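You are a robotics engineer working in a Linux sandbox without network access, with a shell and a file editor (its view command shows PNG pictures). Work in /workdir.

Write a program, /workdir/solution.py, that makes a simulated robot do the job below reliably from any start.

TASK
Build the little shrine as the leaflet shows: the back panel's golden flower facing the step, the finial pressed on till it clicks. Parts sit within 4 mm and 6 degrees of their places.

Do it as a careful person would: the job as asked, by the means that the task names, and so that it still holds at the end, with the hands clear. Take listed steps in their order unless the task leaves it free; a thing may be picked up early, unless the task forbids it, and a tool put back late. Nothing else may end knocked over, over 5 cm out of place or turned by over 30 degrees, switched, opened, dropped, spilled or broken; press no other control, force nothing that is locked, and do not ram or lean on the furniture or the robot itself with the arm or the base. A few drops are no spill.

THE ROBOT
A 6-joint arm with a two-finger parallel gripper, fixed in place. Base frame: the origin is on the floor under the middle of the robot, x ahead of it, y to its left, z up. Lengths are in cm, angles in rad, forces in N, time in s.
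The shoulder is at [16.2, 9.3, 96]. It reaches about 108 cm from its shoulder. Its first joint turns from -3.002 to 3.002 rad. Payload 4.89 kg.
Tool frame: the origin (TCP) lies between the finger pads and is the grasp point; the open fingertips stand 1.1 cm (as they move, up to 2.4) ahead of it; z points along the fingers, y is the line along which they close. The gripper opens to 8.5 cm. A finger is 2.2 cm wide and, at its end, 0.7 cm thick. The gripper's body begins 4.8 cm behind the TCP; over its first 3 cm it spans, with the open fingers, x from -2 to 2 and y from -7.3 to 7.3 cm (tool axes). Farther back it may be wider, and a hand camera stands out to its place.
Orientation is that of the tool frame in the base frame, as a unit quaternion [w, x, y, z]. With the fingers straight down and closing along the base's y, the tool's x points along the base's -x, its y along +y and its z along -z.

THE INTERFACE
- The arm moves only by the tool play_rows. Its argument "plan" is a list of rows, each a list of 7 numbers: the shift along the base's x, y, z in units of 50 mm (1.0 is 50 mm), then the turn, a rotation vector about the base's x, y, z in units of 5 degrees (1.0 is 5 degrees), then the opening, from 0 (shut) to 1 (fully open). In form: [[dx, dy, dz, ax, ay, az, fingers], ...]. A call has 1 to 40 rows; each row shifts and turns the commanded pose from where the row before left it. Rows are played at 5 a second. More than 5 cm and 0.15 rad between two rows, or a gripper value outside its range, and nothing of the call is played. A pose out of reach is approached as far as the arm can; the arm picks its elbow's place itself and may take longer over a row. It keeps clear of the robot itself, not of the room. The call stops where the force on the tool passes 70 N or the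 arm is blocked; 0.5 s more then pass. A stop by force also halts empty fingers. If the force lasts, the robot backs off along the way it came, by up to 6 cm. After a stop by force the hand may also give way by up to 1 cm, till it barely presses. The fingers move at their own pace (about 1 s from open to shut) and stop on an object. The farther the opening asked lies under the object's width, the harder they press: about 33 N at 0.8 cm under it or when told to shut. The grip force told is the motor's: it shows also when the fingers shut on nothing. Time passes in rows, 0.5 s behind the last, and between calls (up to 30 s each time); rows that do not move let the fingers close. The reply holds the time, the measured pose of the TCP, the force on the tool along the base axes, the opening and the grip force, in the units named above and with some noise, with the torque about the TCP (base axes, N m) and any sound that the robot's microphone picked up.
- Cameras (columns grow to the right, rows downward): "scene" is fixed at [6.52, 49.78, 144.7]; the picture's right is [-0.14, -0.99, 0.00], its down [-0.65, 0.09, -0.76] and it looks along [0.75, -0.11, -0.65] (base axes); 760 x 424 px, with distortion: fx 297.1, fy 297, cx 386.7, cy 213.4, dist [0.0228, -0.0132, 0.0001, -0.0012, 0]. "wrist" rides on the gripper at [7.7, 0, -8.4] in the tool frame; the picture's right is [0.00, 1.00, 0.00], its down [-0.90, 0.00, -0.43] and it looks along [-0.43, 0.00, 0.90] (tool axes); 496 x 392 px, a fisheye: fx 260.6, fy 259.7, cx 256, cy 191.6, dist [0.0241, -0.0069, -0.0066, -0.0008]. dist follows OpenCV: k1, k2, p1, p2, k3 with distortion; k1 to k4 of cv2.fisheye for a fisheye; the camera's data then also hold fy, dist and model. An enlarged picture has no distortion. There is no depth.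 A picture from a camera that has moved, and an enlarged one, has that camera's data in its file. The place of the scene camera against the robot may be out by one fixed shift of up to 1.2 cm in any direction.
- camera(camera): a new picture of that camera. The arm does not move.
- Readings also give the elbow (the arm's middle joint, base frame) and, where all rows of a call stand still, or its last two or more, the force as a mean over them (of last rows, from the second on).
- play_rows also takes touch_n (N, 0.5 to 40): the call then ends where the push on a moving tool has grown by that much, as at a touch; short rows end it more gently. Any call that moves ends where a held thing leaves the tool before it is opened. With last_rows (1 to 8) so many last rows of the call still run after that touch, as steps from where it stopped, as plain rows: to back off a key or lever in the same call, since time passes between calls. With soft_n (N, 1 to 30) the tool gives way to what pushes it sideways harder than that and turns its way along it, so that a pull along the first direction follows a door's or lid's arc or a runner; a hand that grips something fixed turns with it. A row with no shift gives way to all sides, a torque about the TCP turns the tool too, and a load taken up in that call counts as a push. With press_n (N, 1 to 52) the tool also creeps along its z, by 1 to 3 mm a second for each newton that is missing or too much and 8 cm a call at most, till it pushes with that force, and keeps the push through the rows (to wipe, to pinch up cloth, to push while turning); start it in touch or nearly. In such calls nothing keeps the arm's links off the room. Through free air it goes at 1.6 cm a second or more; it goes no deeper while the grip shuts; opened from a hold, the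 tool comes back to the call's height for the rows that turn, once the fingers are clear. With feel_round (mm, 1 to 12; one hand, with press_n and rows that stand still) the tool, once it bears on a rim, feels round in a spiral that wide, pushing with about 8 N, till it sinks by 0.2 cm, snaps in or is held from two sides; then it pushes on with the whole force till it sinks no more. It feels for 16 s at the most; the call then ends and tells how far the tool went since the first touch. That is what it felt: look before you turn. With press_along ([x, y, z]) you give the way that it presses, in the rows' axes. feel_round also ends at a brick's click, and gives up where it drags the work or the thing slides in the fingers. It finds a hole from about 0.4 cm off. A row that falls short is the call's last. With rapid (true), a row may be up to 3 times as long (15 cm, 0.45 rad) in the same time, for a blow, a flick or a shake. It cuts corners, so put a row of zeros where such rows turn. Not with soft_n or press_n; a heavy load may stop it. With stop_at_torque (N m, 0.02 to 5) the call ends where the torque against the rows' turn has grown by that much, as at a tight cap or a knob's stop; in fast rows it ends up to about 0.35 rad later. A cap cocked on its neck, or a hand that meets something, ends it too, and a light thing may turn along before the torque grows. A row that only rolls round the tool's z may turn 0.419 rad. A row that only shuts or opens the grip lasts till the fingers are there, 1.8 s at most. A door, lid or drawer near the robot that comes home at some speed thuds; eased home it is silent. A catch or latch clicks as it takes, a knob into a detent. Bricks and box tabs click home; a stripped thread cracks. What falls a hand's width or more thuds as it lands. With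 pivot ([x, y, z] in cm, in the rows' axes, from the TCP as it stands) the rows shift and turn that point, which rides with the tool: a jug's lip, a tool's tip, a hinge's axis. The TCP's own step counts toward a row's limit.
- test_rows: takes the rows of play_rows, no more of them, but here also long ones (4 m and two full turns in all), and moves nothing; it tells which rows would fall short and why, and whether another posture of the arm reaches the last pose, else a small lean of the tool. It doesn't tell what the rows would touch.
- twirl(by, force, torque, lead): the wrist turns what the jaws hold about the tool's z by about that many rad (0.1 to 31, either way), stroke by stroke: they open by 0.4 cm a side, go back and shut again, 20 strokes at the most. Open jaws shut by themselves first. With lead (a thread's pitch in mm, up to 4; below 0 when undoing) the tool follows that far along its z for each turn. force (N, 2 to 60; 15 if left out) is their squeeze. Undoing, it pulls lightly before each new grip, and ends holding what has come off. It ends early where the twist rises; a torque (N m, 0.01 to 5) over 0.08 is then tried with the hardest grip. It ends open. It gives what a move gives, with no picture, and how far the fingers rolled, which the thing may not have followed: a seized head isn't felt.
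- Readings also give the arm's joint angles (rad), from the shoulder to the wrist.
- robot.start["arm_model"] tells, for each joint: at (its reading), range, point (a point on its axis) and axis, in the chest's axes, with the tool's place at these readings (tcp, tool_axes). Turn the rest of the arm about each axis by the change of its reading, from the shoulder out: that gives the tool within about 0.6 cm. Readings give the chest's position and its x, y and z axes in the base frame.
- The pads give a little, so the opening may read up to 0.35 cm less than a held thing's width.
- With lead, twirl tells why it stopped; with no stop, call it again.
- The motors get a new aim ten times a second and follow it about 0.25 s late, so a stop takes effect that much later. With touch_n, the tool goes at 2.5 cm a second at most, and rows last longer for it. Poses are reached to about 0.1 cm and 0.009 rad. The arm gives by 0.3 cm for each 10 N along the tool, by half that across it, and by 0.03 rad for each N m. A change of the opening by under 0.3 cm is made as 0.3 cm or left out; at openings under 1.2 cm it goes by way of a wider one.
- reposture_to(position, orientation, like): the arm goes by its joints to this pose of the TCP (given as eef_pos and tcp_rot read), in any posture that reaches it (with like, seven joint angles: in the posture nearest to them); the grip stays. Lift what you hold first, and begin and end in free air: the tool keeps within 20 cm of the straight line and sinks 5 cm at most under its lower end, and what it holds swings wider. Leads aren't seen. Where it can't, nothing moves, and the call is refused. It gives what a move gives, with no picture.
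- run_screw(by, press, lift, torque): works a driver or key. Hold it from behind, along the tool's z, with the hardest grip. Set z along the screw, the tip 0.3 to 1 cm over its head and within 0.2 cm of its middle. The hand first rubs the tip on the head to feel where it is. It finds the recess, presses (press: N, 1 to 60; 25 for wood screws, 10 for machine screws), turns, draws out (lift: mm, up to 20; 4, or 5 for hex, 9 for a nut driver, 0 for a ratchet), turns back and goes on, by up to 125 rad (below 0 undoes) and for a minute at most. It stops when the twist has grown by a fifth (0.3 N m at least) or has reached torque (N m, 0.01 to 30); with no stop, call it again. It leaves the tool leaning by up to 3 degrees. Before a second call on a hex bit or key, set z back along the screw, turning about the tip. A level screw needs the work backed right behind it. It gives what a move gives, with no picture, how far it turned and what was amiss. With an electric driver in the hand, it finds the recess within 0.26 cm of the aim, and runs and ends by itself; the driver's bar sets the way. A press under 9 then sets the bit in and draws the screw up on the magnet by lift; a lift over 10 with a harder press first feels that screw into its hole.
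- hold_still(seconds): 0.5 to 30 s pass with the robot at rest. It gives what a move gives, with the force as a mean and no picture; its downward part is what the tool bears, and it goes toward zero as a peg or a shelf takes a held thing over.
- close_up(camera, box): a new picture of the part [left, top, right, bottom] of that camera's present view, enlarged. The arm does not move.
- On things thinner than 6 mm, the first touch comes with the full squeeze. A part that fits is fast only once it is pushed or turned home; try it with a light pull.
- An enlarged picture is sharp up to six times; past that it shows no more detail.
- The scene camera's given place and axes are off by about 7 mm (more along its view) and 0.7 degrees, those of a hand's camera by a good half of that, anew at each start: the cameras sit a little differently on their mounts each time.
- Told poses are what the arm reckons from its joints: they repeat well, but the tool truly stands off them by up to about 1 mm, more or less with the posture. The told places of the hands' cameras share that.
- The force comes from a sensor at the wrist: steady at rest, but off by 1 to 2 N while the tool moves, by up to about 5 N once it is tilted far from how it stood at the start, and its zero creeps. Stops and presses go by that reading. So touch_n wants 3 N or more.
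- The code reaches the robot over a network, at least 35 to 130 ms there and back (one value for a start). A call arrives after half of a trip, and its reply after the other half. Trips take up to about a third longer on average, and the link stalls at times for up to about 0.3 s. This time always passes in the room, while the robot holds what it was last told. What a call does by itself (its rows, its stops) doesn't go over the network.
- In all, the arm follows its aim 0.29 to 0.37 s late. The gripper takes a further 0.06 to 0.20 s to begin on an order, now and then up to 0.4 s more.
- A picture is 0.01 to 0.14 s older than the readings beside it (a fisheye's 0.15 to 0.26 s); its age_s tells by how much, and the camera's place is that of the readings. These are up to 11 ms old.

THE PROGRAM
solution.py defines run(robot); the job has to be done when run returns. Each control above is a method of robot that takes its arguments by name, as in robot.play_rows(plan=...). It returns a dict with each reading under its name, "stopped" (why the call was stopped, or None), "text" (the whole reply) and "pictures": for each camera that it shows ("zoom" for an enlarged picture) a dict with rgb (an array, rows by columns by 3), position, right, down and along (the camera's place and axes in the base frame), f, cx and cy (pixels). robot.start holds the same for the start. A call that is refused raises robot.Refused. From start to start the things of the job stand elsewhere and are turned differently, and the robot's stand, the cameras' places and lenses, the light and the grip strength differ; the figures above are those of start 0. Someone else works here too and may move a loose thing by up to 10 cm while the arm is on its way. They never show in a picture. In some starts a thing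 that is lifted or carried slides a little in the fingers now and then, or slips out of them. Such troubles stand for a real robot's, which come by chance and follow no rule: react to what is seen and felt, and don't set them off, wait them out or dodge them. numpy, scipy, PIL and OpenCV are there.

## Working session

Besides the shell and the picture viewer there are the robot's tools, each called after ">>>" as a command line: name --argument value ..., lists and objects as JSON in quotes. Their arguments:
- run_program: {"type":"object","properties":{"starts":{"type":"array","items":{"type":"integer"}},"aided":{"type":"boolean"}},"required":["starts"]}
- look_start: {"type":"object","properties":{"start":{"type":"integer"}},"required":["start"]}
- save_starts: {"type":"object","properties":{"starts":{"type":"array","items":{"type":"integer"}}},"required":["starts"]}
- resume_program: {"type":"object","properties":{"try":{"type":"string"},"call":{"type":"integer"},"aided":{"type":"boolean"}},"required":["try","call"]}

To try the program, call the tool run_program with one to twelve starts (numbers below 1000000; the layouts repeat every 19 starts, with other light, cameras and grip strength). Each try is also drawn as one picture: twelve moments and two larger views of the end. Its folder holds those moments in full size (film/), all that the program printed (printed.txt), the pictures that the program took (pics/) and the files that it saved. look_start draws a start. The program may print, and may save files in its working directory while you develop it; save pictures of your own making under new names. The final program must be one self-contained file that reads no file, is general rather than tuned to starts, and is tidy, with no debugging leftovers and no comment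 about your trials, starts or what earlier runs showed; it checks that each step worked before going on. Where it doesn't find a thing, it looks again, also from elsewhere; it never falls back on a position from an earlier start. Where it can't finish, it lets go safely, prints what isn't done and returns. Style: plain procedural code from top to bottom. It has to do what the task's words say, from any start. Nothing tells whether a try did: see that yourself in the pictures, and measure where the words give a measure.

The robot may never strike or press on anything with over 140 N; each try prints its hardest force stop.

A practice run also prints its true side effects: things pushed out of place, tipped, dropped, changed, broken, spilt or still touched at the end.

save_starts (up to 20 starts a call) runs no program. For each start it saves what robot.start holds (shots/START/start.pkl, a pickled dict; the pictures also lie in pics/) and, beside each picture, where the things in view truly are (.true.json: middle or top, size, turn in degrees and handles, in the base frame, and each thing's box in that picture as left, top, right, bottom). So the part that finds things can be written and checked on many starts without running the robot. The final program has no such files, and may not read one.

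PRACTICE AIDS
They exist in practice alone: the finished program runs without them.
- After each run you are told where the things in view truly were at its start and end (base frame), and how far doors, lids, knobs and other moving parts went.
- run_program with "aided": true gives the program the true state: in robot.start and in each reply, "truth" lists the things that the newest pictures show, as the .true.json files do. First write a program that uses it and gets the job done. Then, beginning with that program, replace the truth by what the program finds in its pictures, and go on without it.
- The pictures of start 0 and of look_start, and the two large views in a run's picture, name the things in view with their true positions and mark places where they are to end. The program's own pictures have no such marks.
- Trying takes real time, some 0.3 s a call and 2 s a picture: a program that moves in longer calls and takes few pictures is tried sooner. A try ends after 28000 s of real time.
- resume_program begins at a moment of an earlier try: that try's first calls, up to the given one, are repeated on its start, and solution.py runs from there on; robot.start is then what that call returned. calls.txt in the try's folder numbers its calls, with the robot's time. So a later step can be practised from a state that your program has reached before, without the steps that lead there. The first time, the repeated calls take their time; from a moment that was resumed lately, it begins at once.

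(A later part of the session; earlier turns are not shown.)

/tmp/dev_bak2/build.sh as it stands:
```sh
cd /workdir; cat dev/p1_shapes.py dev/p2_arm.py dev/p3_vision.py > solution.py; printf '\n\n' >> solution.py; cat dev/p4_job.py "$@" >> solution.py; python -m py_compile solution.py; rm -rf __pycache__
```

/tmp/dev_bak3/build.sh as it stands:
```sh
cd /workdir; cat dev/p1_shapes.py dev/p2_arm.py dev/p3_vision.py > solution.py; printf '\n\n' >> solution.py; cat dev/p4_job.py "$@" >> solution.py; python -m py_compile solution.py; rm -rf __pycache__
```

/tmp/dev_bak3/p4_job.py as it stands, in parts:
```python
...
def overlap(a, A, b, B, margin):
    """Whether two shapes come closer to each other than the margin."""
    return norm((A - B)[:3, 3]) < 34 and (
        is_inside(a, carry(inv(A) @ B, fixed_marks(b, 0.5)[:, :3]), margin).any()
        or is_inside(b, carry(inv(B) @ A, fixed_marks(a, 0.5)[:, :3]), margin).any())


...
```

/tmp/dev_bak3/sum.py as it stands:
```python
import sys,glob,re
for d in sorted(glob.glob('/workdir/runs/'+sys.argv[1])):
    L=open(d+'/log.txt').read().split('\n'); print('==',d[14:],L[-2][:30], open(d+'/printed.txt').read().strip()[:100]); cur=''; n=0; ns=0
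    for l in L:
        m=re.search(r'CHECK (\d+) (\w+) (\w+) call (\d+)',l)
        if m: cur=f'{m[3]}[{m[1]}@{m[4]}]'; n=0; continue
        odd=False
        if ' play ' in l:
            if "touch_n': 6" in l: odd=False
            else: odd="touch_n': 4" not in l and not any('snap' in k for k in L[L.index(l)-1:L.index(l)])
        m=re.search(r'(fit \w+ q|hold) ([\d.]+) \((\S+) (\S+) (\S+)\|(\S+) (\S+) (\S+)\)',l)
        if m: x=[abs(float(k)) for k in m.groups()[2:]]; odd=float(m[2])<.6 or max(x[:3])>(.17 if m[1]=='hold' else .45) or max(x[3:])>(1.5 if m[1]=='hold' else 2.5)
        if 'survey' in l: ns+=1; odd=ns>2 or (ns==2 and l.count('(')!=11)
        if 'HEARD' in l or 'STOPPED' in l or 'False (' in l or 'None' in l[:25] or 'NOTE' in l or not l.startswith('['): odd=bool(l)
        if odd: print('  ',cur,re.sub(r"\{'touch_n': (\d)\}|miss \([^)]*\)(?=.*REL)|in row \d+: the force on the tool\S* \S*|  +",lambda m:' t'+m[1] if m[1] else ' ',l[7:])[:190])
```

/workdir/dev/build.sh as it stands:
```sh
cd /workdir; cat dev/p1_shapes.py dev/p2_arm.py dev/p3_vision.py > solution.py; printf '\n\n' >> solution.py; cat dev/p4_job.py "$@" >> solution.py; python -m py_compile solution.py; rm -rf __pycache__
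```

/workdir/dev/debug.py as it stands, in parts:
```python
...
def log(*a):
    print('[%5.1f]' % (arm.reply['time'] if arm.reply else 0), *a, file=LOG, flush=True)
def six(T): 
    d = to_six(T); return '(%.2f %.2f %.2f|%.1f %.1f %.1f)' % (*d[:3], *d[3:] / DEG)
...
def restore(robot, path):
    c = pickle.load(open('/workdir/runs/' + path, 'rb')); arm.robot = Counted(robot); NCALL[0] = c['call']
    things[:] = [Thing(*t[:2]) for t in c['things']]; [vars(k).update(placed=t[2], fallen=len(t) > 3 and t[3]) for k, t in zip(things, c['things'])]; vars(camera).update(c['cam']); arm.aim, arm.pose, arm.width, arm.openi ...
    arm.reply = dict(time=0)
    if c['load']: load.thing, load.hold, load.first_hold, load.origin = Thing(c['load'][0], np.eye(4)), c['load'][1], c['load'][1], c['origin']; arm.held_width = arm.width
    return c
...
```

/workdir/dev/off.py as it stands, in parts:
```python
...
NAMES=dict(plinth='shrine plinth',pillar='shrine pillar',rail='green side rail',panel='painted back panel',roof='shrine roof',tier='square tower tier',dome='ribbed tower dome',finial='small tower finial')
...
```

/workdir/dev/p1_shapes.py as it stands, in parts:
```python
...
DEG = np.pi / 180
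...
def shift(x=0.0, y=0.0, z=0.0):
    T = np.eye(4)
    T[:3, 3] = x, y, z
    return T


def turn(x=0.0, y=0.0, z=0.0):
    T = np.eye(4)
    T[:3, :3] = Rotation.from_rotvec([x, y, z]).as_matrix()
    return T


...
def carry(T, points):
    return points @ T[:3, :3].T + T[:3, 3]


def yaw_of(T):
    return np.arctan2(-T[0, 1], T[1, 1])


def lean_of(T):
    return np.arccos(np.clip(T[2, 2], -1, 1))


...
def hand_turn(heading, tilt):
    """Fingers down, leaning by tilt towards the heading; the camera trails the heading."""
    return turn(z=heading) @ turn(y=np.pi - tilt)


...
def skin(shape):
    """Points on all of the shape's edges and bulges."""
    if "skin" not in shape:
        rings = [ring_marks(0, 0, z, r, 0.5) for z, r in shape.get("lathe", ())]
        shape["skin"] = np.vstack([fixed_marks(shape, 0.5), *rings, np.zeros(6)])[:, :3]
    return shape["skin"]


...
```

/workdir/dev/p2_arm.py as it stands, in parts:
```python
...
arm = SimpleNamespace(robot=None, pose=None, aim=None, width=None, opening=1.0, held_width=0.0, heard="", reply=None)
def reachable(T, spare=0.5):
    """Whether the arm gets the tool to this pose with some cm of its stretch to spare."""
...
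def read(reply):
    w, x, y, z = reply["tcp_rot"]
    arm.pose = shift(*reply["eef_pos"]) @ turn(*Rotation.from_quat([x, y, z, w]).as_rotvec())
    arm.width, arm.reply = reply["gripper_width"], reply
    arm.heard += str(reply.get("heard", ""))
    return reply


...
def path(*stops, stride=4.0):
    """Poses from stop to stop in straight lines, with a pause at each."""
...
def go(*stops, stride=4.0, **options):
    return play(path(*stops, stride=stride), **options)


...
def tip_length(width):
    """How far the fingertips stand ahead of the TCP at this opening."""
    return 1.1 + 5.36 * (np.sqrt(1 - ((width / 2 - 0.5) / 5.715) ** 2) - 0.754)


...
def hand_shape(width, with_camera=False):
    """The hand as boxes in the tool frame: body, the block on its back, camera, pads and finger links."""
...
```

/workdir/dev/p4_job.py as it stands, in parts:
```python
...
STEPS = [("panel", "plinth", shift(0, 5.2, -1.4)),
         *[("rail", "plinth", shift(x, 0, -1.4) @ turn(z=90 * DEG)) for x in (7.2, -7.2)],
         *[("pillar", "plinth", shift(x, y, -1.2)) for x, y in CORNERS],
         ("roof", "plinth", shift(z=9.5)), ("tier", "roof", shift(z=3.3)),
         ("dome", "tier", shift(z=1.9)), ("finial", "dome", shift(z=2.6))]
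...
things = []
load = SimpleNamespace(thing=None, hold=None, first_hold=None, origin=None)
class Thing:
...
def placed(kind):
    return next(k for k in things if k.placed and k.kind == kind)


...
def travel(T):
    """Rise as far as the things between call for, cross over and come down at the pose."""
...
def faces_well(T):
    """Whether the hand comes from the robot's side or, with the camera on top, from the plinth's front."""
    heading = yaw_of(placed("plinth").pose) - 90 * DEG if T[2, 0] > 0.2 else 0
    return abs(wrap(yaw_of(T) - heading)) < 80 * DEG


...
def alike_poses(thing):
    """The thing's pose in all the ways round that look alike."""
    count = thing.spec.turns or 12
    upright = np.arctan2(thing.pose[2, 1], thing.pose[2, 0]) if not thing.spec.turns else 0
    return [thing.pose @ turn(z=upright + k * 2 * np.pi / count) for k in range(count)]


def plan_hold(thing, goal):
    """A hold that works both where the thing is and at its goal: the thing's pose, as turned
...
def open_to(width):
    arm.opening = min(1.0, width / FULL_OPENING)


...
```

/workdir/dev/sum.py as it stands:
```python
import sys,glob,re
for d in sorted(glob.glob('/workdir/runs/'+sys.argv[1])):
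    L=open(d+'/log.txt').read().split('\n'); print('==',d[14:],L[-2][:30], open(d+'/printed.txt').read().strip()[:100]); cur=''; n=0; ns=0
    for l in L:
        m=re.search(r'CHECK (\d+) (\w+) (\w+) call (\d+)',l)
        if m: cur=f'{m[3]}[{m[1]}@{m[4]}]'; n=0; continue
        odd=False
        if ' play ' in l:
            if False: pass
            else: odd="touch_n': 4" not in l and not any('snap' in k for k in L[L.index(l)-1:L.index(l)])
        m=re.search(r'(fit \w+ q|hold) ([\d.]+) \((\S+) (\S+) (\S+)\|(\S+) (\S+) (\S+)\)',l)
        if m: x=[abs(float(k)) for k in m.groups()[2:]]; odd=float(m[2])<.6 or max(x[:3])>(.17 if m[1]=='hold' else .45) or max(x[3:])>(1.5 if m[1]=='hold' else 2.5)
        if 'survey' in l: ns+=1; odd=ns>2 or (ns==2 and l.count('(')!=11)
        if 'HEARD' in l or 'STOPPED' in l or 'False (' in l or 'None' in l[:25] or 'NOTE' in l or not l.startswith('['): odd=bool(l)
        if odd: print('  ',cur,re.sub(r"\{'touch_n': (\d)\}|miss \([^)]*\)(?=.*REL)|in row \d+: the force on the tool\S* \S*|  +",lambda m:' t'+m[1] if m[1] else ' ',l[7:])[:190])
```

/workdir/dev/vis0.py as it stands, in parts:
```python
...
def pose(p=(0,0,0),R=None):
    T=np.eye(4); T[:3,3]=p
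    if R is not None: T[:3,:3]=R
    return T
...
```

>>> run_program --starts '[30,1020,2028,3037]' --aided true

```text
start 30: the program ran to its end; ended at 574 s after 222 calls; force stops 0; side effects: none; picture: runs/021_start30/film.png
truly, at the start (base frame, cm): shrine plinth middle [88.9, 9.0, 75.5], turned -48.0 degrees; shrine pillar middle [64.6, 29.7, 80.9], turned -47.0 degrees; shrine pillar middle [67.7, 26.4, 80.9], turned -47.0 degrees; shrine pillar middle [70.7, 23.1, 80.9], turned -47.0 degrees; shrine pillar middle [73.8, 19.9, 80.9], turned -47.0 degrees; green side rail middle [60.3, 21.9, 76.9], turned 43.0 degrees; green side rail middle [65.7, 16.0, 76.9], turned 43.0 degrees; painted back panel middle [75.0, 30.3, 79.4], turned -47.0 degrees; shrine roof middle [108.8, -5.4, 76.6], turned -40.0 degrees; square tower tier middle [95.7, -11.5, 75.9], turned -40.0 degrees; ribbed tower dome middle [100.9, -15.7, 76.2], turned -40.0 degrees; small tower finial middle [105.5, -19.6, 76.3], turned -40.0 degrees; shrine pillar tray middle [68.1, 23.7, 74.9], turned -47.0 degrees
truly, at the end (base frame, cm): shrine plinth middle [88.9, 9.0, 75.5], turned -48.0 degrees; shrine pillar middle [98.3, 7.8, 82.1], turned -47.0 degrees; shrine pillar middle [88.6, 18.4, 82.1], turned -11.0 degrees; shrine pillar middle [90.5, 0.8, 82.1], turned -47.0 degrees; shrine pillar middle [80.9, 11.4, 82.1], turned -46.0 degrees; green side rail middle [94.4, 4.3, 78.0], turned 42.0 degrees; green side rail middle [84.7, 14.9, 78.0], turned 42.0 degrees; painted back panel middle [93.4, 13.1, 80.5], turned -48.0 degrees; shrine roof middle [108.8, -5.4, 76.6], turned -40.0 degrees; square tower tier middle [95.7, -11.5, 75.9], turned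 -40.0 degrees; ribbed tower dome middle [100.9, -15.7, 76.2], turned -40.0 degrees; small tower finial middle [105.5, -19.6, 76.3], turned -40.0 degrees; shrine roof tray middle [105.7, -9.1, 74.6], turned -40.0 degrees
Not done: the roof could not be brought home

start 1020: the program ran to its end; ended at 603 s after 242 calls; force stops 0; side effects: none; picture: runs/021_start1020/film.png
truly, at the start (base frame, cm): shrine plinth middle [80.9, -0.3, 75.5], turned -45.0 degrees; shrine pillar middle [57.7, 21.8, 80.9], turned -44.0 degrees; shrine pillar middle [61.0, 18.7, 80.9], turned -44.0 degrees; shrine pillar middle [64.2, 15.6, 80.9], turned -44.0 degrees; shrine pillar middle [67.5, 12.5, 80.9], turned -44.0 degrees; green side rail middle [53.8, 13.7, 76.9], turned 46.0 degrees; green side rail middle [59.6, 8.2, 76.9], turned 46.0 degrees; painted back panel middle [68.1, 22.9, 79.4], turned -44.0 degrees; shrine roof middle [100.3, -15.0, 76.6], turned -40.0 degrees; square tower tier middle [87.2, -21.0, 75.9], turned -40.0 degrees; ribbed tower dome middle [92.4, -25.3, 76.2], turned -40.0 degrees; small tower finial middle [97.0, -29.1, 76.3], turned -40.0 degrees; shrine pillar tray middle [61.6, 16.0, 74.9], turned -44.0 degrees
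truly, at the end (base frame, cm): shrine plinth middle [80.9, -0.3, 75.5], turned -45.0 degrees; shrine pillar middle [90.3, -1.1, 82.1], turned -44.0 degrees; shrine pillar middle [80.1, 9.1, 82.1], turned -37.0 degrees; shrine pillar middle [64.2, 11.7, 75.6], turned 44.0 degrees; shrine pillar middle [70.7, 9.3, 80.9], turned -46.0 degrees; green side rail middle [86.6, -4.8, 78.0], turned 44.0 degrees; green side rail middle [76.4, 5.4, 78.0], turned 45.0 degrees; painted back panel middle [85.2, 3.9, 80.5], turned -45.0 degrees; shrine roof middle [100.3, -15.0, 76.6], turned -40.0 degrees; square tower tier middle [87.2, -21.0, 75.9], turned -40.0 degrees; ribbed tower dome middle [92.4, -25.3, 76.2], turned -40.0 degrees; small tower finial middle [97.0, -29.1, 76.3], turned -40.0 degrees; shrine pillar tray middle [64.9, 13.1, 74.9], turned -46.0 degrees
Not done: the pillar could not be brought home

start 2028: the program ran to its end; ended at 939 s after 416 calls; force stops 0; side effects: none; picture: runs/021_start2028/film.png
truly, at the start (base frame, cm): shrine plinth middle [70.0, 11.1, 75.5], turned -30.0 degrees; shrine pillar middle [48.3, 33.8, 80.9], turned -45.0 degrees; shrine pillar middle [51.4, 30.6, 80.9], turned -45.0 degrees; shrine pillar middle [54.6, 27.4, 80.9], turned -45.0 degrees; shrine pillar middle [57.8, 24.2, 80.9], turned -45.0 degrees; green side rail middle [44.2, 25.8, 76.9], turned 45.0 degrees; green side rail middle [49.9, 20.2, 76.9], turned 45.0 degrees; painted back panel middle [58.7, 34.6, 79.4], turned -45.0 degrees; shrine roof middle [92.8, -5.6, 76.6], turned -53.0 degrees; square tower tier middle [78.6, -8.4, 75.9], turned -53.0 degrees; ribbed tower dome middle [82.7, -13.8, 76.2], turned -53.0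 degrees; small tower finial middle [86.3, -18.6, 76.3], turned -53.0 degrees; shrine pillar tray middle [52.0, 27.9, 74.9], turned -45.0 degrees
truly, at the end (base frame, cm): shrine plinth middle [70.0, 11.1, 75.5], turned -30.0 degrees; shrine pillar middle [79.3, 12.8, 82.1], turned -76.0 degrees; shrine pillar middle [66.9, 20.1, 82.0], turned -45.0 degrees; shrine pillar middle [74.0, 3.8, 82.1], turned -44.0 degrees; shrine pillar middle [61.6, 11.1, 82.1], turned -45.0 degrees; green side rail middle [76.6, 8.2, 78.0], turned 60.0 degrees; painted back panel middle [73.1, 16.4, 80.5], turned -30.0 degrees; shrine roof middle [70.5, 11.9, 88.6], turned -30.0 degrees; ribbed tower dome middle [62.0, -2.9, 75.3], turned 103.0 degrees; small tower finial middle [86.3, -18.6, 76.3], turned -53.0 degrees; shrine roof tray middle [88.9, -8.5, 74.6], turned -53.0 degrees; shrine pillar tray middle [52.0, 27.9, 74.9], turned -45.0 degrees
Not done: the dome could not be brought home

start 3037: the program ran to its end; ended at 571 s after 239 calls; force stops 0; side effects: none; picture: runs/021_start3037/film.png
truly, at the start (base frame, cm): shrine plinth middle [78.6, 13.3, 75.5], turned -36.0 degrees; shrine pillar middle [53.5, 32.8, 80.9], turned -40.0 degrees; shrine pillar middle [56.9, 29.9, 80.9], turned -40.0 degrees; shrine pillar middle [60.4, 27.0, 80.9], turned -40.0 degrees; shrine pillar middle [63.8, 24.1, 80.9], turned -40.0 degrees; green side rail middle [50.1, 24.5, 76.9], turned 50.0 degrees; green side rail middle [56.2, 19.4, 76.9], turned 50.0 degrees; painted back panel middle [63.8, 34.6, 79.4], turned -40.0 degrees; shrine roof middle [98.1, -6.0, 76.6], turned -29.0 degrees; square tower tier middle [86.3, -14.3, 75.9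], turned -29.0 degrees; ribbed tower dome middle [92.1, -17.5, 76.2], turned -29.0 degrees; small tower finial middle [97.4, -20.5, 76.3], turned -29.0 degrees; shrine pillar tray middle [57.7, 27.3, 74.9], turned -40.0 degrees
truly, at the end (base frame, cm): shrine plinth middle [78.6, 13.3, 75.5], turned -36.0 degrees; shrine pillar middle [88.0, 14.0, 82.1], turned -40.0 degrees; shrine pillar middle [76.4, 22.5, 82.1], turned -43.0 degrees; shrine pillar middle [81.9, 5.7, 82.1], turned -42.0 degrees; shrine pillar middle [59.5, 26.4, 77.0], turned -129.0 degrees; green side rail middle [84.9, 9.8, 78.0], turned 54.0 degrees; green side rail middle [73.3, 18.2, 78.0], turned 54.0 degrees; painted back panel middle [82.2, 18.3, 80.5], turned -36.0 degrees; shrine roof middle [98.1, -6.0, 76.6], turned -29.0 degrees; square tower tier middle [86.3, -14.3, 75.9], turned -29.0 degrees; ribbed tower dome middle [92.1, -17.5, 76.2], turned -29.0 degrees; small tower finial middle [97.4, -20.5, 76.3], turned -29.0 degrees; shrine pillar tray middle [57.7, 27.3, 74.9], turned -40.0 degrees
Not done: the pillar could not be brought home
```

```bash
cd /workdir && python dev/sum.py '021*' | cut -c1-170
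```

```text
== 021_start1020 [603.3] end 160.693734015 Not done: the pillar could not be brought home
   rail[5@73]  NOTE DROP rail 0.67 at [-5.6 -0. 33. ]
   rail[5@73]  HEARD thud call 75
   rail[6@76]  NOTE #14 fallen rail q 0.64 at [-5.6 1.2 2.4] lean 0 bottom 77.00 true-est [-0.06 -0. 0.01] tilt 0 11s
   rail[6@76]  plan rail yaw 42 tilt 15d -> yaw 45 tilt 15d NOTE
   pillar[13@140]  NOTE DROP pillar 0.33 at [-20.3 -1.9 13.2]
   pillar[14@143]  NOTE #32 fallen pillar q 0.75 at [-24.7 -4.5 -1.4] lean 90 bottom 74.50 true-est [-0.04 -0.04 0. ] tilt 90 14s
   pillar[14@143]  plan pillar yaw 137 tilt 60u -> yaw -45 tilt 30d NOTE
   pillar[14@143]  play  t8 False miss (0.12 0.02 -2.13|0.1 0.1 0.2) F [-2.2 -2.8 1.5] [ 0.22 -0.08 0.45]   
   pillar[14@143]  NOTE #35 fallen pillar q 0.73 at [-24.1 -4.3 -1.4] lean 90 bottom 74.50 true-est [-0.07 -0.07 0. ] tilt 90 13s
   pillar[14@143]  plan pillar yaw 138 tilt 60u -> yaw -45 tilt 30d NOTE
   pillar[14@143]  play  t8 False miss (0.12 -0.05 -2.11|0.3 0.1 0.2) F [-0.7 -3.3 3.9] [ 0.19 -0.14 0.36]   
   pillar[14@143]  NOTE #38 fallen pillar q 0.75 at [-23.7 -4.3 -1.4] lean 90 bottom 74.50 true-est [0.02 0. 0. ] tilt 90 13s
   pillar[14@143]  plan pillar yaw 137 tilt 60u -> yaw -45 tilt 30d NOTE
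   pillar[14@143]  play  t8 False miss (0.27 -0.06 -1.85|0.2 0.6 0.2) F [ 0. -3.5 4.1] [ 0.23 -0.17 0.44]   
   pillar[14@143]  NOTE #41 fallen pillar q 0.72 at [-23.2 -4. -1.4] lean 90 bottom 74.50 true-est [-0.02 -0.03 0.01] tilt 90 13s
   pillar[14@143]  plan pillar yaw 140 tilt 60u -> yaw -45 tilt 30d NOTE
   pillar[14@143]  play  t8 False miss (0.11 -0.03 -2.16|0.0 0.2 0.3) F [-1.2 -3.5 3.3] [ 0.17 -0.23 0.42]   
   pillar[14@143]  NOTE #44 fallen pillar q 0.75 at [-22.5 -4. -1.4] lean 90 bottom 74.50 true-est [-0.03 -0.03 0.01] tilt 90 13s
   pillar[14@143]  plan pillar yaw 138 tilt 60u -> yaw -45 tilt 30d NOTE
   pillar[14@143]  play  t8 False miss (0.12 0.05 -2.12|0.1 0.2 0.0) F [-1.1 -3.4 3.1] [ 0.21 -0.13 0.43]   
   pillar[14@143]  NOTE #47 fallen pillar q 0.75 at [-22. -4.1 -1.4] lean 90 bottom 74.50 true-est [ 0.01 -0.05 0.01] tilt 90 13s
   pillar[14@143]  plan pillar yaw 138 tilt 60u -> yaw -45 tilt 30d NOTE
   pillar[14@143]  play  t8 False miss (0.20 0.00 -1.90|0.2 0.2 0.7) F [-1. -3.7 4.8] [ 0.23 -0.13 0.41]   
   pillar[14@143]  NOTE #50 fallen pillar q 0.74 at [-21.5 -4.1 -1.4] lean 90 bottom 74.50 true-est [-0.08 -0.01 0.01] tilt 90 13s
   pillar[14@143]  plan pillar yaw 137 tilt 60u -> yaw -45 tilt 30d NOTE
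   pillar[14@143]  play {} False miss (-0.42 0.09 -0.23|-0.3 -0.3 -0.6) F [-2.2 -2.3 1.6] [0.27 0.04 0.44] 
   pillar[14@143]  play  t8 False miss (0.20 -0.04 -1.91|0.2 0.4 0.6) F [-1.3 -4.1 5.3] [ 0.26 -0.13 0.42]   
   pillar[14@143]  NOTE #53 fallen pillar q 0.75 at [-21.1 -4.2 -1.4] lean 90 bottom 74.50 true-est [-0.04 0.02 0.01] tilt 90 14s
   pillar[14@143]  plan pillar yaw 136 tilt 60u -> yaw -45 tilt 30d NOTE
   pillar[14@143]  play {} False miss (-0.31 -0.24 -0.11|0.1 -0.4 -0.6) F [-1.9 -2.1 1.2] [0.23 0.02 0.4 ] 
   pillar[14@143]  play  t8 False miss (0.14 0.02 -2.06|-0.2 0.3 0.1) F [-1.9 -2.6 2. ] [ 0.18 -0.09 0.4 ]   
   pillar[14@143]  NOTE #56 fallen pillar q 0.74 at [-20.8 -4.3 -1.4] lean 90 bottom 74.50 true-est [-0.07 -0.07 0. ] tilt 90 13s
   pillar[14@143]  plan pillar yaw 135 tilt 60u -> yaw -45 tilt 30d NOTE
   pillar[14@143]  play  t8 False miss (0.17 0.00 -1.96|-0.0 0.1 0.6) F [-0.7 -4.1 4.7] [ 0.22 -0.14 0.39]   
== 021_start2028 [939.1] end 171.763964791 Not done: the dome could not be brought home
   pillar[7@87]  NOTE DROP pillar 0.44 at [-18.7 6.9 27.2]
   pillar[7@87]  HEARD thud call 89
   pillar[8@90]  NOTE #19 fallen pillar q 0.79 at [-17.4 16.7 -0.7] lean 99 bottom 74.50 true-est [-0.03 -0.01 -0.16] tilt 99 13s
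   pillar[8@90]  plan pillar None NOTE
   pillar[8@90]  NOTE rescue w 2.2 yaw -139 tilt 0d -> yaw 60 tilt 9u lean 90
   pillar[8@90]  NOTE put_down (65.02 2.64 75.07|46.5 -81.0 46.5)
   pillar[8@90]  NOTE #23 fallen pillar q 0.79 at [ -0.1 -17. -1.9] lean 90 bottom 74.00 true-est [-0.09 -0.04 -0.01] tilt 90 14s
   pillar[8@90]  plan pillar yaw -121 tilt 50u -> yaw -30 tilt 40d NOTE
   pillar[8@90]  #24 fit pillar q 0.13 (0.04 0.57 -0.75|-1.2 -0.3 -0.0)
   pillar[8@90]  NOTE #26 fallen pillar q 0.82 at [ 2.8 -18.5 -1.9] lean 90 bottom 74.00 true-est [-0.04 -0.03 -0.01] tilt 90 14s
   pillar[8@90]  plan pillar yaw -90 tilt 50u -> yaw -30 tilt 40d NOTE
   tier[19@214]  NOTE DROP tier 0.68 at [ 11.4 -10.8 12.5]
   tier[19@214]  HEARD thud call 216
   tier[20@217]  NOTE #54 fallen tier q 0.72 at [ 10.3 -10.9 -0.9] lean 14 bottom 74.00 true-est [-0.06 -0.12 0.07] tilt 16 9s
   tier[20@217]  plan tier yaw -77 tilt 33u -> yaw -120 tilt 45u NOTE
   dome[23@246]  NOTE DROP dome 0.85 at [ 7. -8.6 14.4]
   dome[23@246]  HEARD thud call 248
   dome[24@249]  NOTE #63 fallen dome q 0.57 at [ 2.4 -9. -0.3] lean 118 bottom 75.06 true-est [-0.08 -0.08 -0.1 ] tilt 119 16s
   dome[24@249]  plan dome None NOTE
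   dome[24@249]  NOTE rescue w 4.1 yaw 31 tilt 30d -> yaw -30 tilt 30d lean 118
   dome[24@249]  NOTE put_down (60.71 -2.09 76.42|137.5 -37.0 82.6)
   dome[24@249]  #65 hold 0.71 (-0.12 -0.03 0.11|-0.0 2.6 0.0) 3.93 true-est [-0.04 0. -0.02] tilt 120/115
   dome[24@249]  NOTE #67 fallen dome q 0.79 at [ 0.9 -16. -1.6] lean 134 bottom 74.00 true-est [-0. -0.08 -0.11] tilt 135 8s
   dome[24@249]  plan dome None NOTE
   dome[24@249]  NOTE rescue w 4.1 yaw 107 tilt 0d -> yaw 60 tilt 0d lean 134
   dome[24@249]  NOTE put_down (62.62 -1.79 76.58|68.6 -119.2 29.0)
   dome[24@249]  #69 hold 0.66 (-0.11 -0.01 0.04|-0.0 1.8 -0.0) 4.08 true-est [-0.04 0.03 0.08] tilt 135/133
   dome[24@249]  NOTE #71 fallen dome q 0.78 at [ 0.3 -17. -1.6] lean 134 bottom 74.00 true-est [-0.03 -0.02 -0.11] tilt 134 8s
   dome[24@249]  plan dome None NOTE
   dome[24@249]  NOTE rescue w 4.1 yaw 49 tilt 0d -> yaw 60 tilt 0d lean 134
   dome[24@249]  NOTE put_down (62.62 -1.79 76.58|68.5 -118.9 29.2)
   dome[24@249]  #73 hold 0.62 (-0.25 -0.01 0.08|-0.0 1.1 -0.0) 4.0 true-est [-0.06 0.04 0.14] tilt 134/133
   dome[24@249]  NOTE #75 fallen dome q 0.75 at [ 0. -17. -1.6] lean 134 bottom 74.00 true-est [-0.02 -0.04 -0.11] tilt 134 7s
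   dome[24@249]  plan dome None NOTE
   dome[24@249]  NOTE rescue w 4.1 yaw 60 tilt 0d -> yaw 60 tilt 0u lean 134
   dome[24@249]  NOTE put_down (62.62 -1.79 76.58|68.5 -118.9 29.2)
   dome[24@249]  #77 hold 0.67 (-0.29 -0.01 0.10|-0.0 1.3 0.0) 4.0 true-est [-0.11 -0.01 0.16] tilt 134/133
   dome[24@249]  NOTE #79 fallen dome q 0.75 at [ 0. -17. -1.6] lean 134 bottom 74.00 true-est [-0. -0.02 -0.1 ] tilt 134 8s
   dome[24@249]  plan dome None NOTE
   dome[24@249]  NOTE rescue w 4.1 yaw 60 tilt 0d -> yaw 60 tilt 0d lean 134
   dome[24@249]  NOTE put_down (62.62 -1.79 76.58|68.5 -119.0 29.1)
   dome[24@249]  #81 hold 0.71 (-0.31 -0.01 0.08|-0.1 1.2 0.0) 4.0 true-est [-0.09 -0. 0.2 ] tilt 134/133
   dome[24@249]  NOTE #83 fallen dome q 0.75 at [ 0.1 -17.1 -1.6] lean 134 bottom 74.00 true-est [-0.02 -0.06 -0.1 ] tilt 134 8s
   dome[24@249]  plan dome None NOTE
   dome[24@249]  NOTE rescue w 4.1 yaw 60 tilt 0d -> yaw 60 tilt 0u lean 134
   dome[24@249]  NOTE put_down (62.62 -1.79 76.58|68.5 -118.9 29.2)
   dome[24@249]  #85 hold 0.65 (-0.25 -0.02 0.10|0.1 1.1 0.0) 4.0 true-est [-0.1 0.02 0.2 ] tilt 134/133
   dome[24@249]  NOTE #87 fallen dome q 0.76 at [ 0.1 -17. -1.6] lean 134 bottom 74.00 true-est [-0.08 -0.03 -0.11] tilt 134 7s
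   dome[24@249]  plan dome None NOTE
   dome[24@249]  NOTE rescue w 4.1 yaw 60 tilt 0d -> yaw 60 tilt 0d lean 134
   dome[24@249]  NOTE put_down (62.62 -1.79 76.58|68.5 -119.0 29.1)
   dome[24@249]  #89 hold 0.67 (-0.36 -0.01 0.09|-0.0 1.7 -0.0) 4.0 true-est [-0.13 -0.01 0.2 ] tilt 134/132
   dome[24@249]  NOTE #91 fallen dome q 0.74 at [ 0. -17.1 -1.6] lean 134 bottom 74.00 true-est [-0.07 -0.08 -0.11] tilt 134 7s
   dome[24@249]  plan dome None NOTE
   dome[24@249]  NOTE rescue w 4.1 yaw 60 tilt 0u -> yaw 60 tilt 0u lean 134
   dome[24@249]  NOTE put_down (62.62 -1.79 76.58|68.5 -118.9 29.2)
   dome[24@249]  #93 hold 0.65 (-0.26 -0.01 0.12|-0.0 1.0 -0.0) 4.0 true-est [-0.12 -0.02 0.16] tilt 134/133
   dome[24@249]  NOTE #95 fallen dome q 0.76 at [ -0. -17.1 -1.6] lean 134 bottom 74.00 true-est [-0.06 -0.02 -0.11] tilt 134 7s
   dome[24@249]  plan dome None NOTE
   dome[24@249]  NOTE rescue w 4.1 yaw 60 tilt 0d -> yaw 60 tilt 0d lean 134
   dome[24@249]  NOTE put_down (62.62 -1.79 76.58|68.5 -118.9 29.2)
   dome[24@249]  #97 hold 0.69 (-0.31 -0.01 0.09|-0.0 1.5 -0.0) 4.0 true-est [-0.06 -0. 0.23] tilt 134/132
== 021_start30 [561.3] end 189.129099429 Not done: the roof could not be brought home
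     NOTE false finial 0.62 [75.53 24.14]
   rail[3@52]  NOTE DROP rail 0.27 at [-28.8 -13.5 13. ]
   rail[3@52]  HEARD thud call 54
   rail[4@55]  NOTE #9 fallen rail q 0.74 at [-28.8 -13.6 -0.1] lean 1 bottom 74.50 true-est [-0.03 0.01 0.01] tilt 0 9s
   rail[4@55]  plan rail yaw 43 tilt 15d -> yaw 42 tilt 15d NOTE
   rail[5@67]  #11 hold 0.74 (0.12 -0.01 0.16|-0.1 -1.7 0.1) 0.59 true-est [ 0.04 0.05 -0.17] tilt 1/2
   rail[5@67]  lowered True (0.02 0.02 0.27|0.4 -0.1 0.1) NOTE
   pillar[11@117]  NOTE DROP pillar 0.49 at [-19.7 -1.3 27.2]
   pillar[11@117]  HEARD thud call 119
   pillar[12@120]  NOTE #27 fallen pillar q 0.58 at [-19.5 -1.1 3.8] lean 1 bottom 74.50 true-est [-0.13 0.04 0.05] tilt 1 30s
   pillar[12@120]  plan pillar yaw -78 tilt 20d -> yaw -48 tilt 20d NOTE
   roof[18@177]  plan roof None 
   roof[18@177]  plan roof None 
   roof[18@177]  NOTE #44 fallen roof q 0.75 at [24.1 4. -0.4] lean 0 bottom 74.50 true-est [-0.05 0.11 -0.04] tilt 0 13s
   roof[18@177]  plan roof None NOTE
   roof[18@177]  NOTE rescue None
   roof[18@177]  NOTE #46 fallen roof q 0.73 at [24.1 4. -0.4] lean 0 bottom 74.50 true-est [-0.08 0.11 -0.04] tilt 0 13s
   roof[18@177]  plan roof None NOTE
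   roof[18@177]  NOTE rescue None
   roof[18@177]  NOTE #48 fallen roof q 0.72 at [24.1 4. -0.4] lean 0 bottom 74.50 true-est [-0.05 0.1 -0.05] tilt 0 13s
   roof[18@177]  plan roof None NOTE
   roof[18@177]  NOTE rescue None
   roof[18@177]  NOTE #50 fallen roof q 0.70 at [24.1 4. -0.4] lean 0 bottom 74.50 true-est [-0.05 0.11 -0.04] tilt 0 13s
   roof[18@177]  plan roof None NOTE
   roof[18@177]  NOTE rescue None
   roof[18@177]  NOTE #52 fallen roof q 0.72 at [24.1 4. -0.4] lean 0 bottom 74.50 true-est [-0.05 0.09 -0.04] tilt 0 13s
   roof[18@177]  plan roof None NOTE
   roof[18@177]  NOTE rescue None
   roof[18@177]  NOTE #54 fallen roof q 0.77 at [24.1 4.1 -0.4] lean 0 bottom 74.50 true-est [-0.09 0.07 -0.04] tilt 0 13s
   roof[18@177]  plan roof None NOTE
   roof[18@177]  NOTE rescue None
   roof[18@177]  play {} False miss (0.42 0.04 -0.05|0.4 0.0 0.2) F [ 0.2 -0.4 -0.6] [0.09 0.03 0.01] 
   roof[18@177]  NOTE #56 fallen roof q 0.73 at [24.1 4. -0.4] lean 0 bottom 74.50 true-est [-0.08 0.11 -0.04] tilt 0 13s
   roof[18@177]  plan roof None NOTE
   roof[18@177]  NOTE rescue None
   roof[18@177]  NOTE #58 fallen roof q 0.75 at [24.1 4. -0.4] lean 0 bottom 74.50 true-est [-0.06 0.09 -0.02] tilt 0 13s
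   roof[18@177]  plan roof None NOTE
   roof[18@177]  NOTE rescue None
   roof[18@177]  NOTE #60 fallen roof q 0.74 at [24.1 4. -0.4] lean 0 bottom 74.50 true-est [-0.05 0.09 -0.05] tilt 0 13s
   roof[18@177]  plan roof None NOTE
   roof[18@177]  NOTE rescue None
== 021_start3037 [571.2] end 151.510166052 Not done: the pillar could not be brought home
     #1 survey pan82(64,35) pil68(64,24) pil68(60,27) pil73(57,30) pil73(54,33) rai86(56,19) rai57(50,24) roo84(98,-6) tie71(86,-14) dom76(92,-18)
   pillar[13@146]  NOTE DROP pillar 0.50 at [-15.5 -1.9 1.4]
   pillar[14@149]  NOTE #34 fallen pillar q 0.73 at [-23.2 -1.5 0. ] lean 90 bottom 75.93 true-est [-0.06 0.02 -0.03] tilt 90 14s
   pillar[14@149]  plan pillar yaw 141 tilt 70u -> yaw -36 tilt 20d NOTE
   pillar[14@149]  play {} False miss (1.53 0.40 0.66|-3.1 -3.9 1.0) F [ 1.6 -0.7 -0.5] [-0.05 0.21 -0.13] ['out of reach, approached as far as the arm can'] 
   pillar[14@149]  play {'touch_n': 12} False miss (1.28 0.34 -2.19|-2.8 -3.7 0.8) F [ 1.5 -0.5 -1. ] [-0.11 0.17 -0.14] ['out of reach, approached as far as the arm can'
   pillar[14@149]  NOTE #37 fallen pillar q 0.76 at [-23.2 -1.5 0. ] lean 90 bottom 75.92 true-est [-0.06 0.01 -0. ] tilt 90 13s
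   pillar[14@149]  plan pillar yaw 141 tilt 70u -> yaw -36 tilt 20d NOTE
   pillar[14@149]  play {} False miss (1.48 0.56 0.29|-3.0 -4.7 1.4) F [ 1.5 0. -0.7] [-0.1 0.19 -0.19] ['out of reach, approached as far as the arm can'] 
   pillar[14@149]  play {'touch_n': 12} False miss (1.71 -1.52 -2.37|-3.3 -4.9 1.5) F [ 1.1 -0.7 -0.9] [-0.08 0.14 -0.09] ['out of reach, approached as far as the arm can
   pillar[14@149]  NOTE #40 fallen pillar q 0.75 at [-23.2 -1.5 0. ] lean 90 bottom 75.92 true-est [-0.06 0.02 -0.01] tilt 90 13s
   pillar[14@149]  plan pillar yaw 141 tilt 70u -> yaw -36 tilt 20d NOTE
   pillar[14@149]  play {} False miss (1.47 0.53 0.51|-2.9 -4.5 1.2) F [1.5 0.2 0. ] [-0.05 0.26 -0.19] ['out of reach, approached as far as the arm can'] 
   pillar[14@149]  play {'touch_n': 12} False miss (1.48 0.52 -2.55|-3.0 -4.6 1.3) F [ 1.5 0.3 -0.3] [-0.08 0.22 -0.2 ] ['out of reach, approached as far as the arm can']
   pillar[14@149]  NOTE #43 fallen pillar q 0.73 at [-23.2 -1.4 0. ] lean 90 bottom 75.93 true-est [-0.08 -0. -0.01] tilt 90 13s
   pillar[14@149]  plan pillar yaw 141 tilt 70u -> yaw -36 tilt 20d NOTE
   pillar[14@149]  play {} False miss (1.63 0.62 0.40|-3.5 -5.0 1.3) F [ 1.3 0. -0.1] [-0.06 0.23 -0.16] ['out of reach, approached as far as the arm can'] 
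   pillar[14@149]  play {'touch_n': 12} False miss (1.85 -1.92 -2.02|-3.5 -5.1 1.3) F [ 1.5 0.7 -0.2] [-0.1 0.24 -0.26] ['out of reach, approached as far as the arm can']
   pillar[14@149]  NOTE #46 fallen pillar q 0.74 at [-23.2 -1.4 -0. ] lean 90 bottom 75.88 true-est [-0.05 -0.02 0.02] tilt 90 13s
   pillar[14@149]  plan pillar yaw 141 tilt 70u -> yaw -36 tilt 20d NOTE
   pillar[14@149]  play {} False miss (1.49 0.40 0.27|-3.2 -4.2 1.4) F [ 1.6 0. -0.3] [-0.07 0.24 -0.17] ['out of reach, approached as far as the arm can'] 
   pillar[14@149]  play {'touch_n': 12} False miss (1.53 0.41 -2.81|-3.2 -4.6 1.4) F [ 1.9 -0.1 -0.3] [-0.07 0.25 -0.19] ['out of reach, approached as far as the arm can'
   pillar[14@149]  NOTE #49 fallen pillar q 0.76 at [-23.2 -1.4 -0. ] lean 90 bottom 75.90 true-est [-0.07 -0. 0.01] tilt 90 13s
   pillar[14@149]  plan pillar yaw 141 tilt 70u -> yaw -36 tilt 20d NOTE
   pillar[14@149]  play {} False miss (1.72 0.67 0.27|-2.8 -5.1 0.9) F [ 1.6 -0.4 -0.5] [-0.07 0.21 -0.15] ['out of reach, approached as far as the arm can'] 
   pillar[14@149]  play {'touch_n': 12} False miss (1.80 -1.36 -2.38|-2.9 -5.4 1.0) F [ 1.6 -0.4 -0.5] [-0.07 0.22 -0.15] ['out of reach, approached as far as the arm can
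   pillar[14@149]  NOTE #52 fallen pillar q 0.76 at [-23.2 -1.4 -0. ] lean 90 bottom 75.89 true-est [-0.08 0.01 0.02] tilt 90 13s
   pillar[14@149]  plan pillar yaw 141 tilt 70u -> yaw -36 tilt 20d NOTE
   pillar[14@149]  play {} False miss (1.73 0.31 0.49|-3.2 -4.6 1.3) F [ 1.9 -0.3 -0.9] [-0.11 0.19 -0.19] ['out of reach, approached as far as the arm can'] 
   pillar[14@149]  play {'touch_n': 12} False miss (1.81 -0.33 -2.42|-3.3 -4.9 1.2) F [ 1.5 -0.2 -0.8] [-0.1 0.19 -0.16] ['out of reach, approached as far as the arm can'
   pillar[14@149]  NOTE #55 fallen pillar q 0.76 at [-23.2 -1.4 -0. ] lean 90 bottom 75.89 true-est [-0.09 0. 0.02] tilt 90 13s
   pillar[14@149]  plan pillar yaw 141 tilt 70u -> yaw -36 tilt 20d NOTE
   pillar[14@149]  play {} False miss (1.60 0.31 0.44|-3.1 -4.5 1.6) F [ 2.1 -0.4 -0.4] [-0.06 0.26 -0.19] ['out of reach, approached as far as the arm can'] 
   pillar[14@149]  play {'touch_n': 12} False miss (1.62 0.25 -2.60|-3.2 -4.7 1.6) F [ 1.9 -0.7 -0.5] [-0.05 0.23 -0.14] ['out of reach, approached as far as the arm can'
   pillar[14@149]  NOTE #58 fallen pillar q 0.76 at [-23.2 -1.4 -0. ] lean 90 bottom 75.90 true-est [-0.09 -0. 0.01] tilt 90 14s
   pillar[14@149]  plan pillar yaw 141 tilt 70u -> yaw -36 tilt 20d NOTE
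   pillar[14@149]  play {} False miss (1.41 0.54 0.28|-3.2 -5.0 1.1) F [ 1.2 -1.2 -0.6] [-0.02 0.19 -0.03] ['out of reach, approached as far as the arm can'] 
   pillar[14@149]  play {'touch_n': 12} False miss (1.58 -1.22 -2.39|-3.4 -5.3 1.2) F [ 1.1 -1.1 -0.6] [-0.03 0.19 -0.04] ['out of reach, approached as far as the arm can
```

```bash
cd /workdir
cat > dev/plans.py <<'E'
exec(open('/workdir/dev/off.py').read()); exec(open('/workdir/dev/p4_job.py').read())
import json
def layout(s):
    tr=json.load(open(f'/workdir/shots/{s}/pics/000_scene.true.json'))['things']; things.clear()
    for kind,n in NAMES.items():
        for t in tr:
            if t['name']==n:
                P=shift(*t['centre'][:2],t['foot_top_z'][0])@turn(z=t['yaw']*DEG)
                things.append(Thing(kind,P@shift(0,.9,3) if kind=='plinth' else P))
    things[0].placed=True; return tr
def spare(T):
    return next((s for s in np.arange(12,-6,-.1) if reachable(T,s)),-9)
def hand_of(T): return '%.0f/%.0f' % (yaw_of(T) / DEG, 180 - lean_of(T) / DEG) + ('u' if T[2, 0] > 0 else 'd')
def upto(n):
    for kind,sup,seat in STEPS[:n]:
        k=next(k for k in things if k.kind==kind and not k.placed); k.pose=placed(sup).pose@seat; k.placed=True
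if __name__=='__main__':
  for s in range(19):
    layout(s); row=[]
    for kind,sup,seat in STEPS:
        goal=placed(sup).pose@seat
        loose=sorted((k for k in things if k.kind==kind and not k.placed),key=lambda k:(inv(things[0].pose)@k.pose)[0,3])
        if not loose: row.append(kind+' unseen'); things.append(Thing(kind,goal)); things[-1].placed=True; continue
        k=next((k for k in loose if plan_hold(k,goal)),loose[0]); p=plan_hold(k,goal)
        if not p: row.append(kind+' NONE')
        elif min(spare(p[0]@p[1]),spare(goal@p[3]@p[1]))<1.5 or (kind in('roof','finial') and lean_of(p[0]@p[1])<134*DEG): row.append('%s %s x%.1f sp%.1f/%.1f'%(kind,hand_of(p[0]@p[1]),p[1][1,3],spare(p[0]@p[1]),spare(goal@p[3]@p[1])))
        k.pose=goal; k.placed=True
    print(s,' | '.join(row))
E
python dev/plans.py
cat > /tmp/e5.py <<'E'
__name__='x'; exec(open('/workdir/dev/plans.py').read())
layout(11); upto(7); t=next(k for k in things if k.kind=='roof')
for off in (0,1.4,2.24):
  for tilt in (45,50,55,60,65,70):
    g=shift(0,-off,3.15)@hand_turn(-90*DEG,-tilt*DEG)@shift(z=1.1-tip_length(5.6)); T=t.pose@g
    hand=hand_shape(6.6,True); h=carry(T,skin(hand))[:,2]
    print(off,tilt,'spare %.1f lift %.1f low %.1f'%(spare(T),spare(shift(z=2.5)@T),h.min()),[k.kind for k in things if any(overlap(hand,T@shift(z=-w),k.shape,k.pose,.15 if k is not t else 0) for w in (0,3,6))])
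E
python /tmp/e5.py
```

```text
0 roof -135/45u x-0.6 sp0.7/12.0
1 
2 
3 roof -133/50u x-2.1 sp0.7/12.0
4 
5 
6 
7 
8 roof -135/45u x-0.6 sp0.9/12.0
9 
10 roof -146/50u x-2.1 sp0.9/12.0
11 roof NONE
12 
13 
14 
15 
16 
17 roof -127/50u x-0.7 sp0.6/12.0 | finial -140/45u x-0.9 sp0.9/12.0
18 
0 45 spare -1.4 lift -1.3 low 76.3 []
0 50 spare -0.9 lift -0.8 low 76.3 []
0 55 spare -0.7 lift -0.5 low 76.3 []
0 60 spare -0.7 lift -0.4 low 76.3 []
0 65 spare -1.0 lift -0.7 low 76.3 ['dome']
0 70 spare -1.8 lift -1.3 low 75.7 ['dome']
1.4 45 spare -0.7 lift -0.6 low 76.3 []
1.4 50 spare -0.2 lift -0.1 low 76.3 []
1.4 55 spare 0.0 lift 0.2 low 76.3 []
1.4 60 spare 0.0 lift 0.3 low 76.3 ['dome']
1.4 65 spare -0.3 lift 0.1 low 76.3 ['dome']
1.4 70 spare -1.0 lift -0.5 low 75.7 ['dome']
2.24 45 spare -0.2 lift -0.2 low 76.3 []
2.24 50 spare 0.2 lift 0.3 low 76.3 []
2.24 55 spare 0.4 lift 0.6 low 76.3 []
2.24 60 spare 0.4 lift 0.7 low 76.3 ['dome']
2.24 65 spare 0.1 lift 0.5 low 76.3 ['dome']
2.24 70 spare -0.5 lift -0.1 low 75.7 ['dome']
```

```bash
cd /workdir && cat > /tmp/e5.py <<'E'
__name__='x'; exec(open('/workdir/dev/plans.py').read())
for s in (11,3,10):
  layout(s); upto(7); t=next(k for k in things if k.kind=='roof')
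  for off in (0,1.4):
    row=[]
    for tilt in (25,30,35,40,45,50):
      g=shift(-off,0,3.15)@hand_turn(180*DEG,-tilt*DEG)@shift(z=1.1-tip_length(5.6)); T=t.pose@g
      hand=hand_shape(6.6,True); wrist=dict(boxes=[(0,0,5,5,-30,-16)])
      m=next((m for m in np.arange(0,8,.5) if any(overlap(h,T@shift(z=-w),k.shape,k.pose,m) for h in (hand,wrist) for w in (0,3,6) for k in things if k.placed)),8)
      row.append('%d: sp %.1f gap %.1f'%(tilt,spare(T),m))
    print(s,off,' | '.join(row))
E
python /tmp/e5.py
```

```text
11 0 25: sp -2.8 gap 4.0 | 30: sp -1.6 gap 3.0 | 35: sp -0.6 gap 2.0 | 40: sp 0.1 gap 1.0 | 45: sp 0.7 gap 0.0 | 50: sp 1.0 gap 0.0
11 1.4 25: sp -1.7 gap 3.5 | 30: sp -0.6 gap 2.5 | 35: sp 0.4 gap 1.5 | 40: sp 1.2 gap 0.0 | 45: sp 1.7 gap 0.0 | 50: sp 2.0 gap 0.0
3 0 25: sp -1.9 gap 6.0 | 30: sp -0.7 gap 4.5 | 35: sp 0.3 gap 3.5 | 40: sp 1.0 gap 2.5 | 45: sp 1.6 gap 1.0 | 50: sp 1.9 gap 0.0
3 1.4 25: sp -0.8 gap 4.5 | 30: sp 0.3 gap 3.5 | 35: sp 1.3 gap 2.0 | 40: sp 2.1 gap 1.0 | 45: sp 2.6 gap 0.0 | 50: sp 2.9 gap 0.0
10 0 25: sp -9.0 gap 7.0 | 30: sp -9.0 gap 6.0 | 35: sp -5.7 gap 4.5 | 40: sp -5.2 gap 3.5 | 45: sp -4.9 gap 2.0 | 50: sp -4.7 gap 0.0
10 1.4 25: sp -9.0 gap 6.0 | 30: sp -5.7 gap 5.0 | 35: sp -5.0 gap 3.5 | 40: sp -4.5 gap 2.5 | 45: sp -4.2 gap 1.0 | 50: sp -4.1 gap 0.0
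```

```bash
cd /workdir && cat > dev/exp.py <<'E'


def run(robot):
    c = restore(robot, '021_start30/check18.pkl'); read(robot.start); arm.aim = arm.pose
    try:
        t = next(k for k in things if k.kind == 'roof')
        g = shift(0, -2.24, 3.15) @ hand_turn(-90 * DEG, -55 * DEG) @ shift(z=1.1 - tip_length(5.6)); T = shift(z=5) @ t.pose @ g
        open_to(7.2); travel(T @ shift(z=-7))
        for dx in (-1, -.4, 0, .2, .4, .6, .8, 1, 1.3, 1.6):
            A = shift(dx) @ T; t0 = arm.reply['time']; ok = go(A, stride=.5)
            log('TRY', dx, 'spare %.2f' % next((s for s in np.arange(12, -6, -.02) if reachable(A, s)), -9), ok, six(inv(A) @ arm.pose), 'elbow', arm.reply['joint angles'][3], '%.1fs' % (arm.reply['time'] - t0), 'reach' in arm.reply['text'])
    except Exception: log(traceback.format_exc()[-1500:]); print('EXC')
    log('end', time.process_time())
E
sh dev/build.sh dev/debug.py dev/exp.py
```

```text
(no output)
```

>>> resume_program --try "021_start30" --call 177

```text
start 30: the program ran to its end; ended at 405 s after 12 calls; force stops 0; side effects: none; picture: runs/022_start30/film.png
truly, at the start (base frame, cm): shrine plinth middle [88.9, 9.0, 75.5], turned -48.0 degrees; shrine pillar middle [64.6, 29.7, 80.9], turned -47.0 degrees; shrine pillar middle [67.7, 26.4, 80.9], turned -47.0 degrees; shrine pillar middle [70.7, 23.1, 80.9], turned -47.0 degrees; shrine pillar middle [73.8, 19.9, 80.9], turned -47.0 degrees; green side rail middle [60.3, 21.9, 76.9], turned 43.0 degrees; green side rail middle [65.7, 16.0, 76.9], turned 43.0 degrees; painted back panel middle [75.0, 30.3, 79.4], turned -47.0 degrees; shrine roof middle [108.8, -5.4, 76.6], turned -40.0 degrees; square tower tier middle [95.7, -11.5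, 75.9], turned -40.0 degrees; ribbed tower dome middle [100.9, -15.7, 76.2], turned -40.0 degrees; small tower finial middle [105.5, -19.6, 76.3], turned -40.0 degrees; shrine pillar tray middle [68.1, 23.7, 74.9], turned -47.0 degrees
truly, at the end (base frame, cm): shrine plinth middle [88.9, 9.0, 75.5], turned -48.0 degrees; shrine pillar middle [98.3, 7.8, 82.1], turned -47.0 degrees; shrine pillar middle [88.6, 18.4, 82.1], turned -11.0 degrees; shrine pillar middle [90.5, 0.8, 82.1], turned -47.0 degrees; shrine pillar middle [80.9, 11.4, 82.1], turned -46.0 degrees; green side rail middle [94.4, 4.3, 78.0], turned 42.0 degrees; green side rail middle [84.7, 14.9, 78.0], turned 42.0 degrees; painted back panel middle [93.4, 13.1, 80.5], turned -48.0 degrees; shrine roof middle [108.8, -5.4, 76.6], turned -40.0 degrees; square tower tier middle [95.7, -11.5, 75.9], turned -40.0 degrees; ribbed tower dome middle [100.9, -15.7, 76.2], turned -40.0 degrees; small tower finial middle [105.5, -19.6, 76.3], turned -40.0 degrees; shrine roof tray middle [105.7, -9.1, 74.6], turned -40.0 degrees; shrine pillar tray middle [68.1, 23.7, 74.9], turned -47.0 degrees; little shrine leaflet middle [109.4, 29.5, 87.3], turned -54.0 degrees
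```

```bash
cd /workdir && grep -E "TRY|Err" runs/022*/log.txt | cut -c1-170
```

```text
[396.5] TRY -1 spare -9.00 False (13.44 24.67 9.29|0.4 -0.4 0.2) elbow 0.035 1.2s True
[397.4] TRY -0.4 spare -9.00 False (13.56 24.98 9.64|0.6 -0.6 0.3) elbow 0.019 0.9s True
[398.4] TRY 0 spare -9.00 False (13.71 25.15 9.85|0.9 -0.5 -0.0) elbow 0.028 1.0s True
[399.4] TRY 0.2 spare -9.00 False (13.70 25.18 9.98|1.1 -0.6 0.0) elbow 0.019 1.0s True
[400.4] TRY 0.4 spare -9.00 False (13.69 25.18 10.17|1.1 -0.9 0.3) elbow 0.054 1.0s True
[401.3] TRY 0.6 spare -9.00 False (13.74 25.25 10.15|1.2 -1.0 0.4) elbow 0.042 0.9s True
[402.3] TRY 0.8 spare -9.00 False (13.67 25.23 10.30|1.4 -1.2 0.2) elbow 0.019 1.0s True
[403.3] TRY 1 spare -9.00 False (13.68 25.25 10.48|1.5 -1.2 0.3) elbow 0.019 1.0s True
[404.3] TRY 1.3 spare -9.00 False (13.74 25.43 10.56|2.0 -1.2 -0.1) elbow 0.028 1.0s True
[405.2] TRY 1.6 spare -9.00 False (13.73 25.50 10.79|1.9 -1.5 0.3) elbow 0.049 0.9s True
```

```bash
cd /workdir && python - <<'E'
import sys; sys.path.insert(0,'dev'); from ed import sub
sub('exp.py',"T = shift(z=5) @ t.pose @ g","T = shift(z=3) @ next(k for k in alike_poses(t) if faces_well(k @ g)) @ g")
E
sh dev/build.sh dev/debug.py dev/exp.py
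```

```text
(no output)
```

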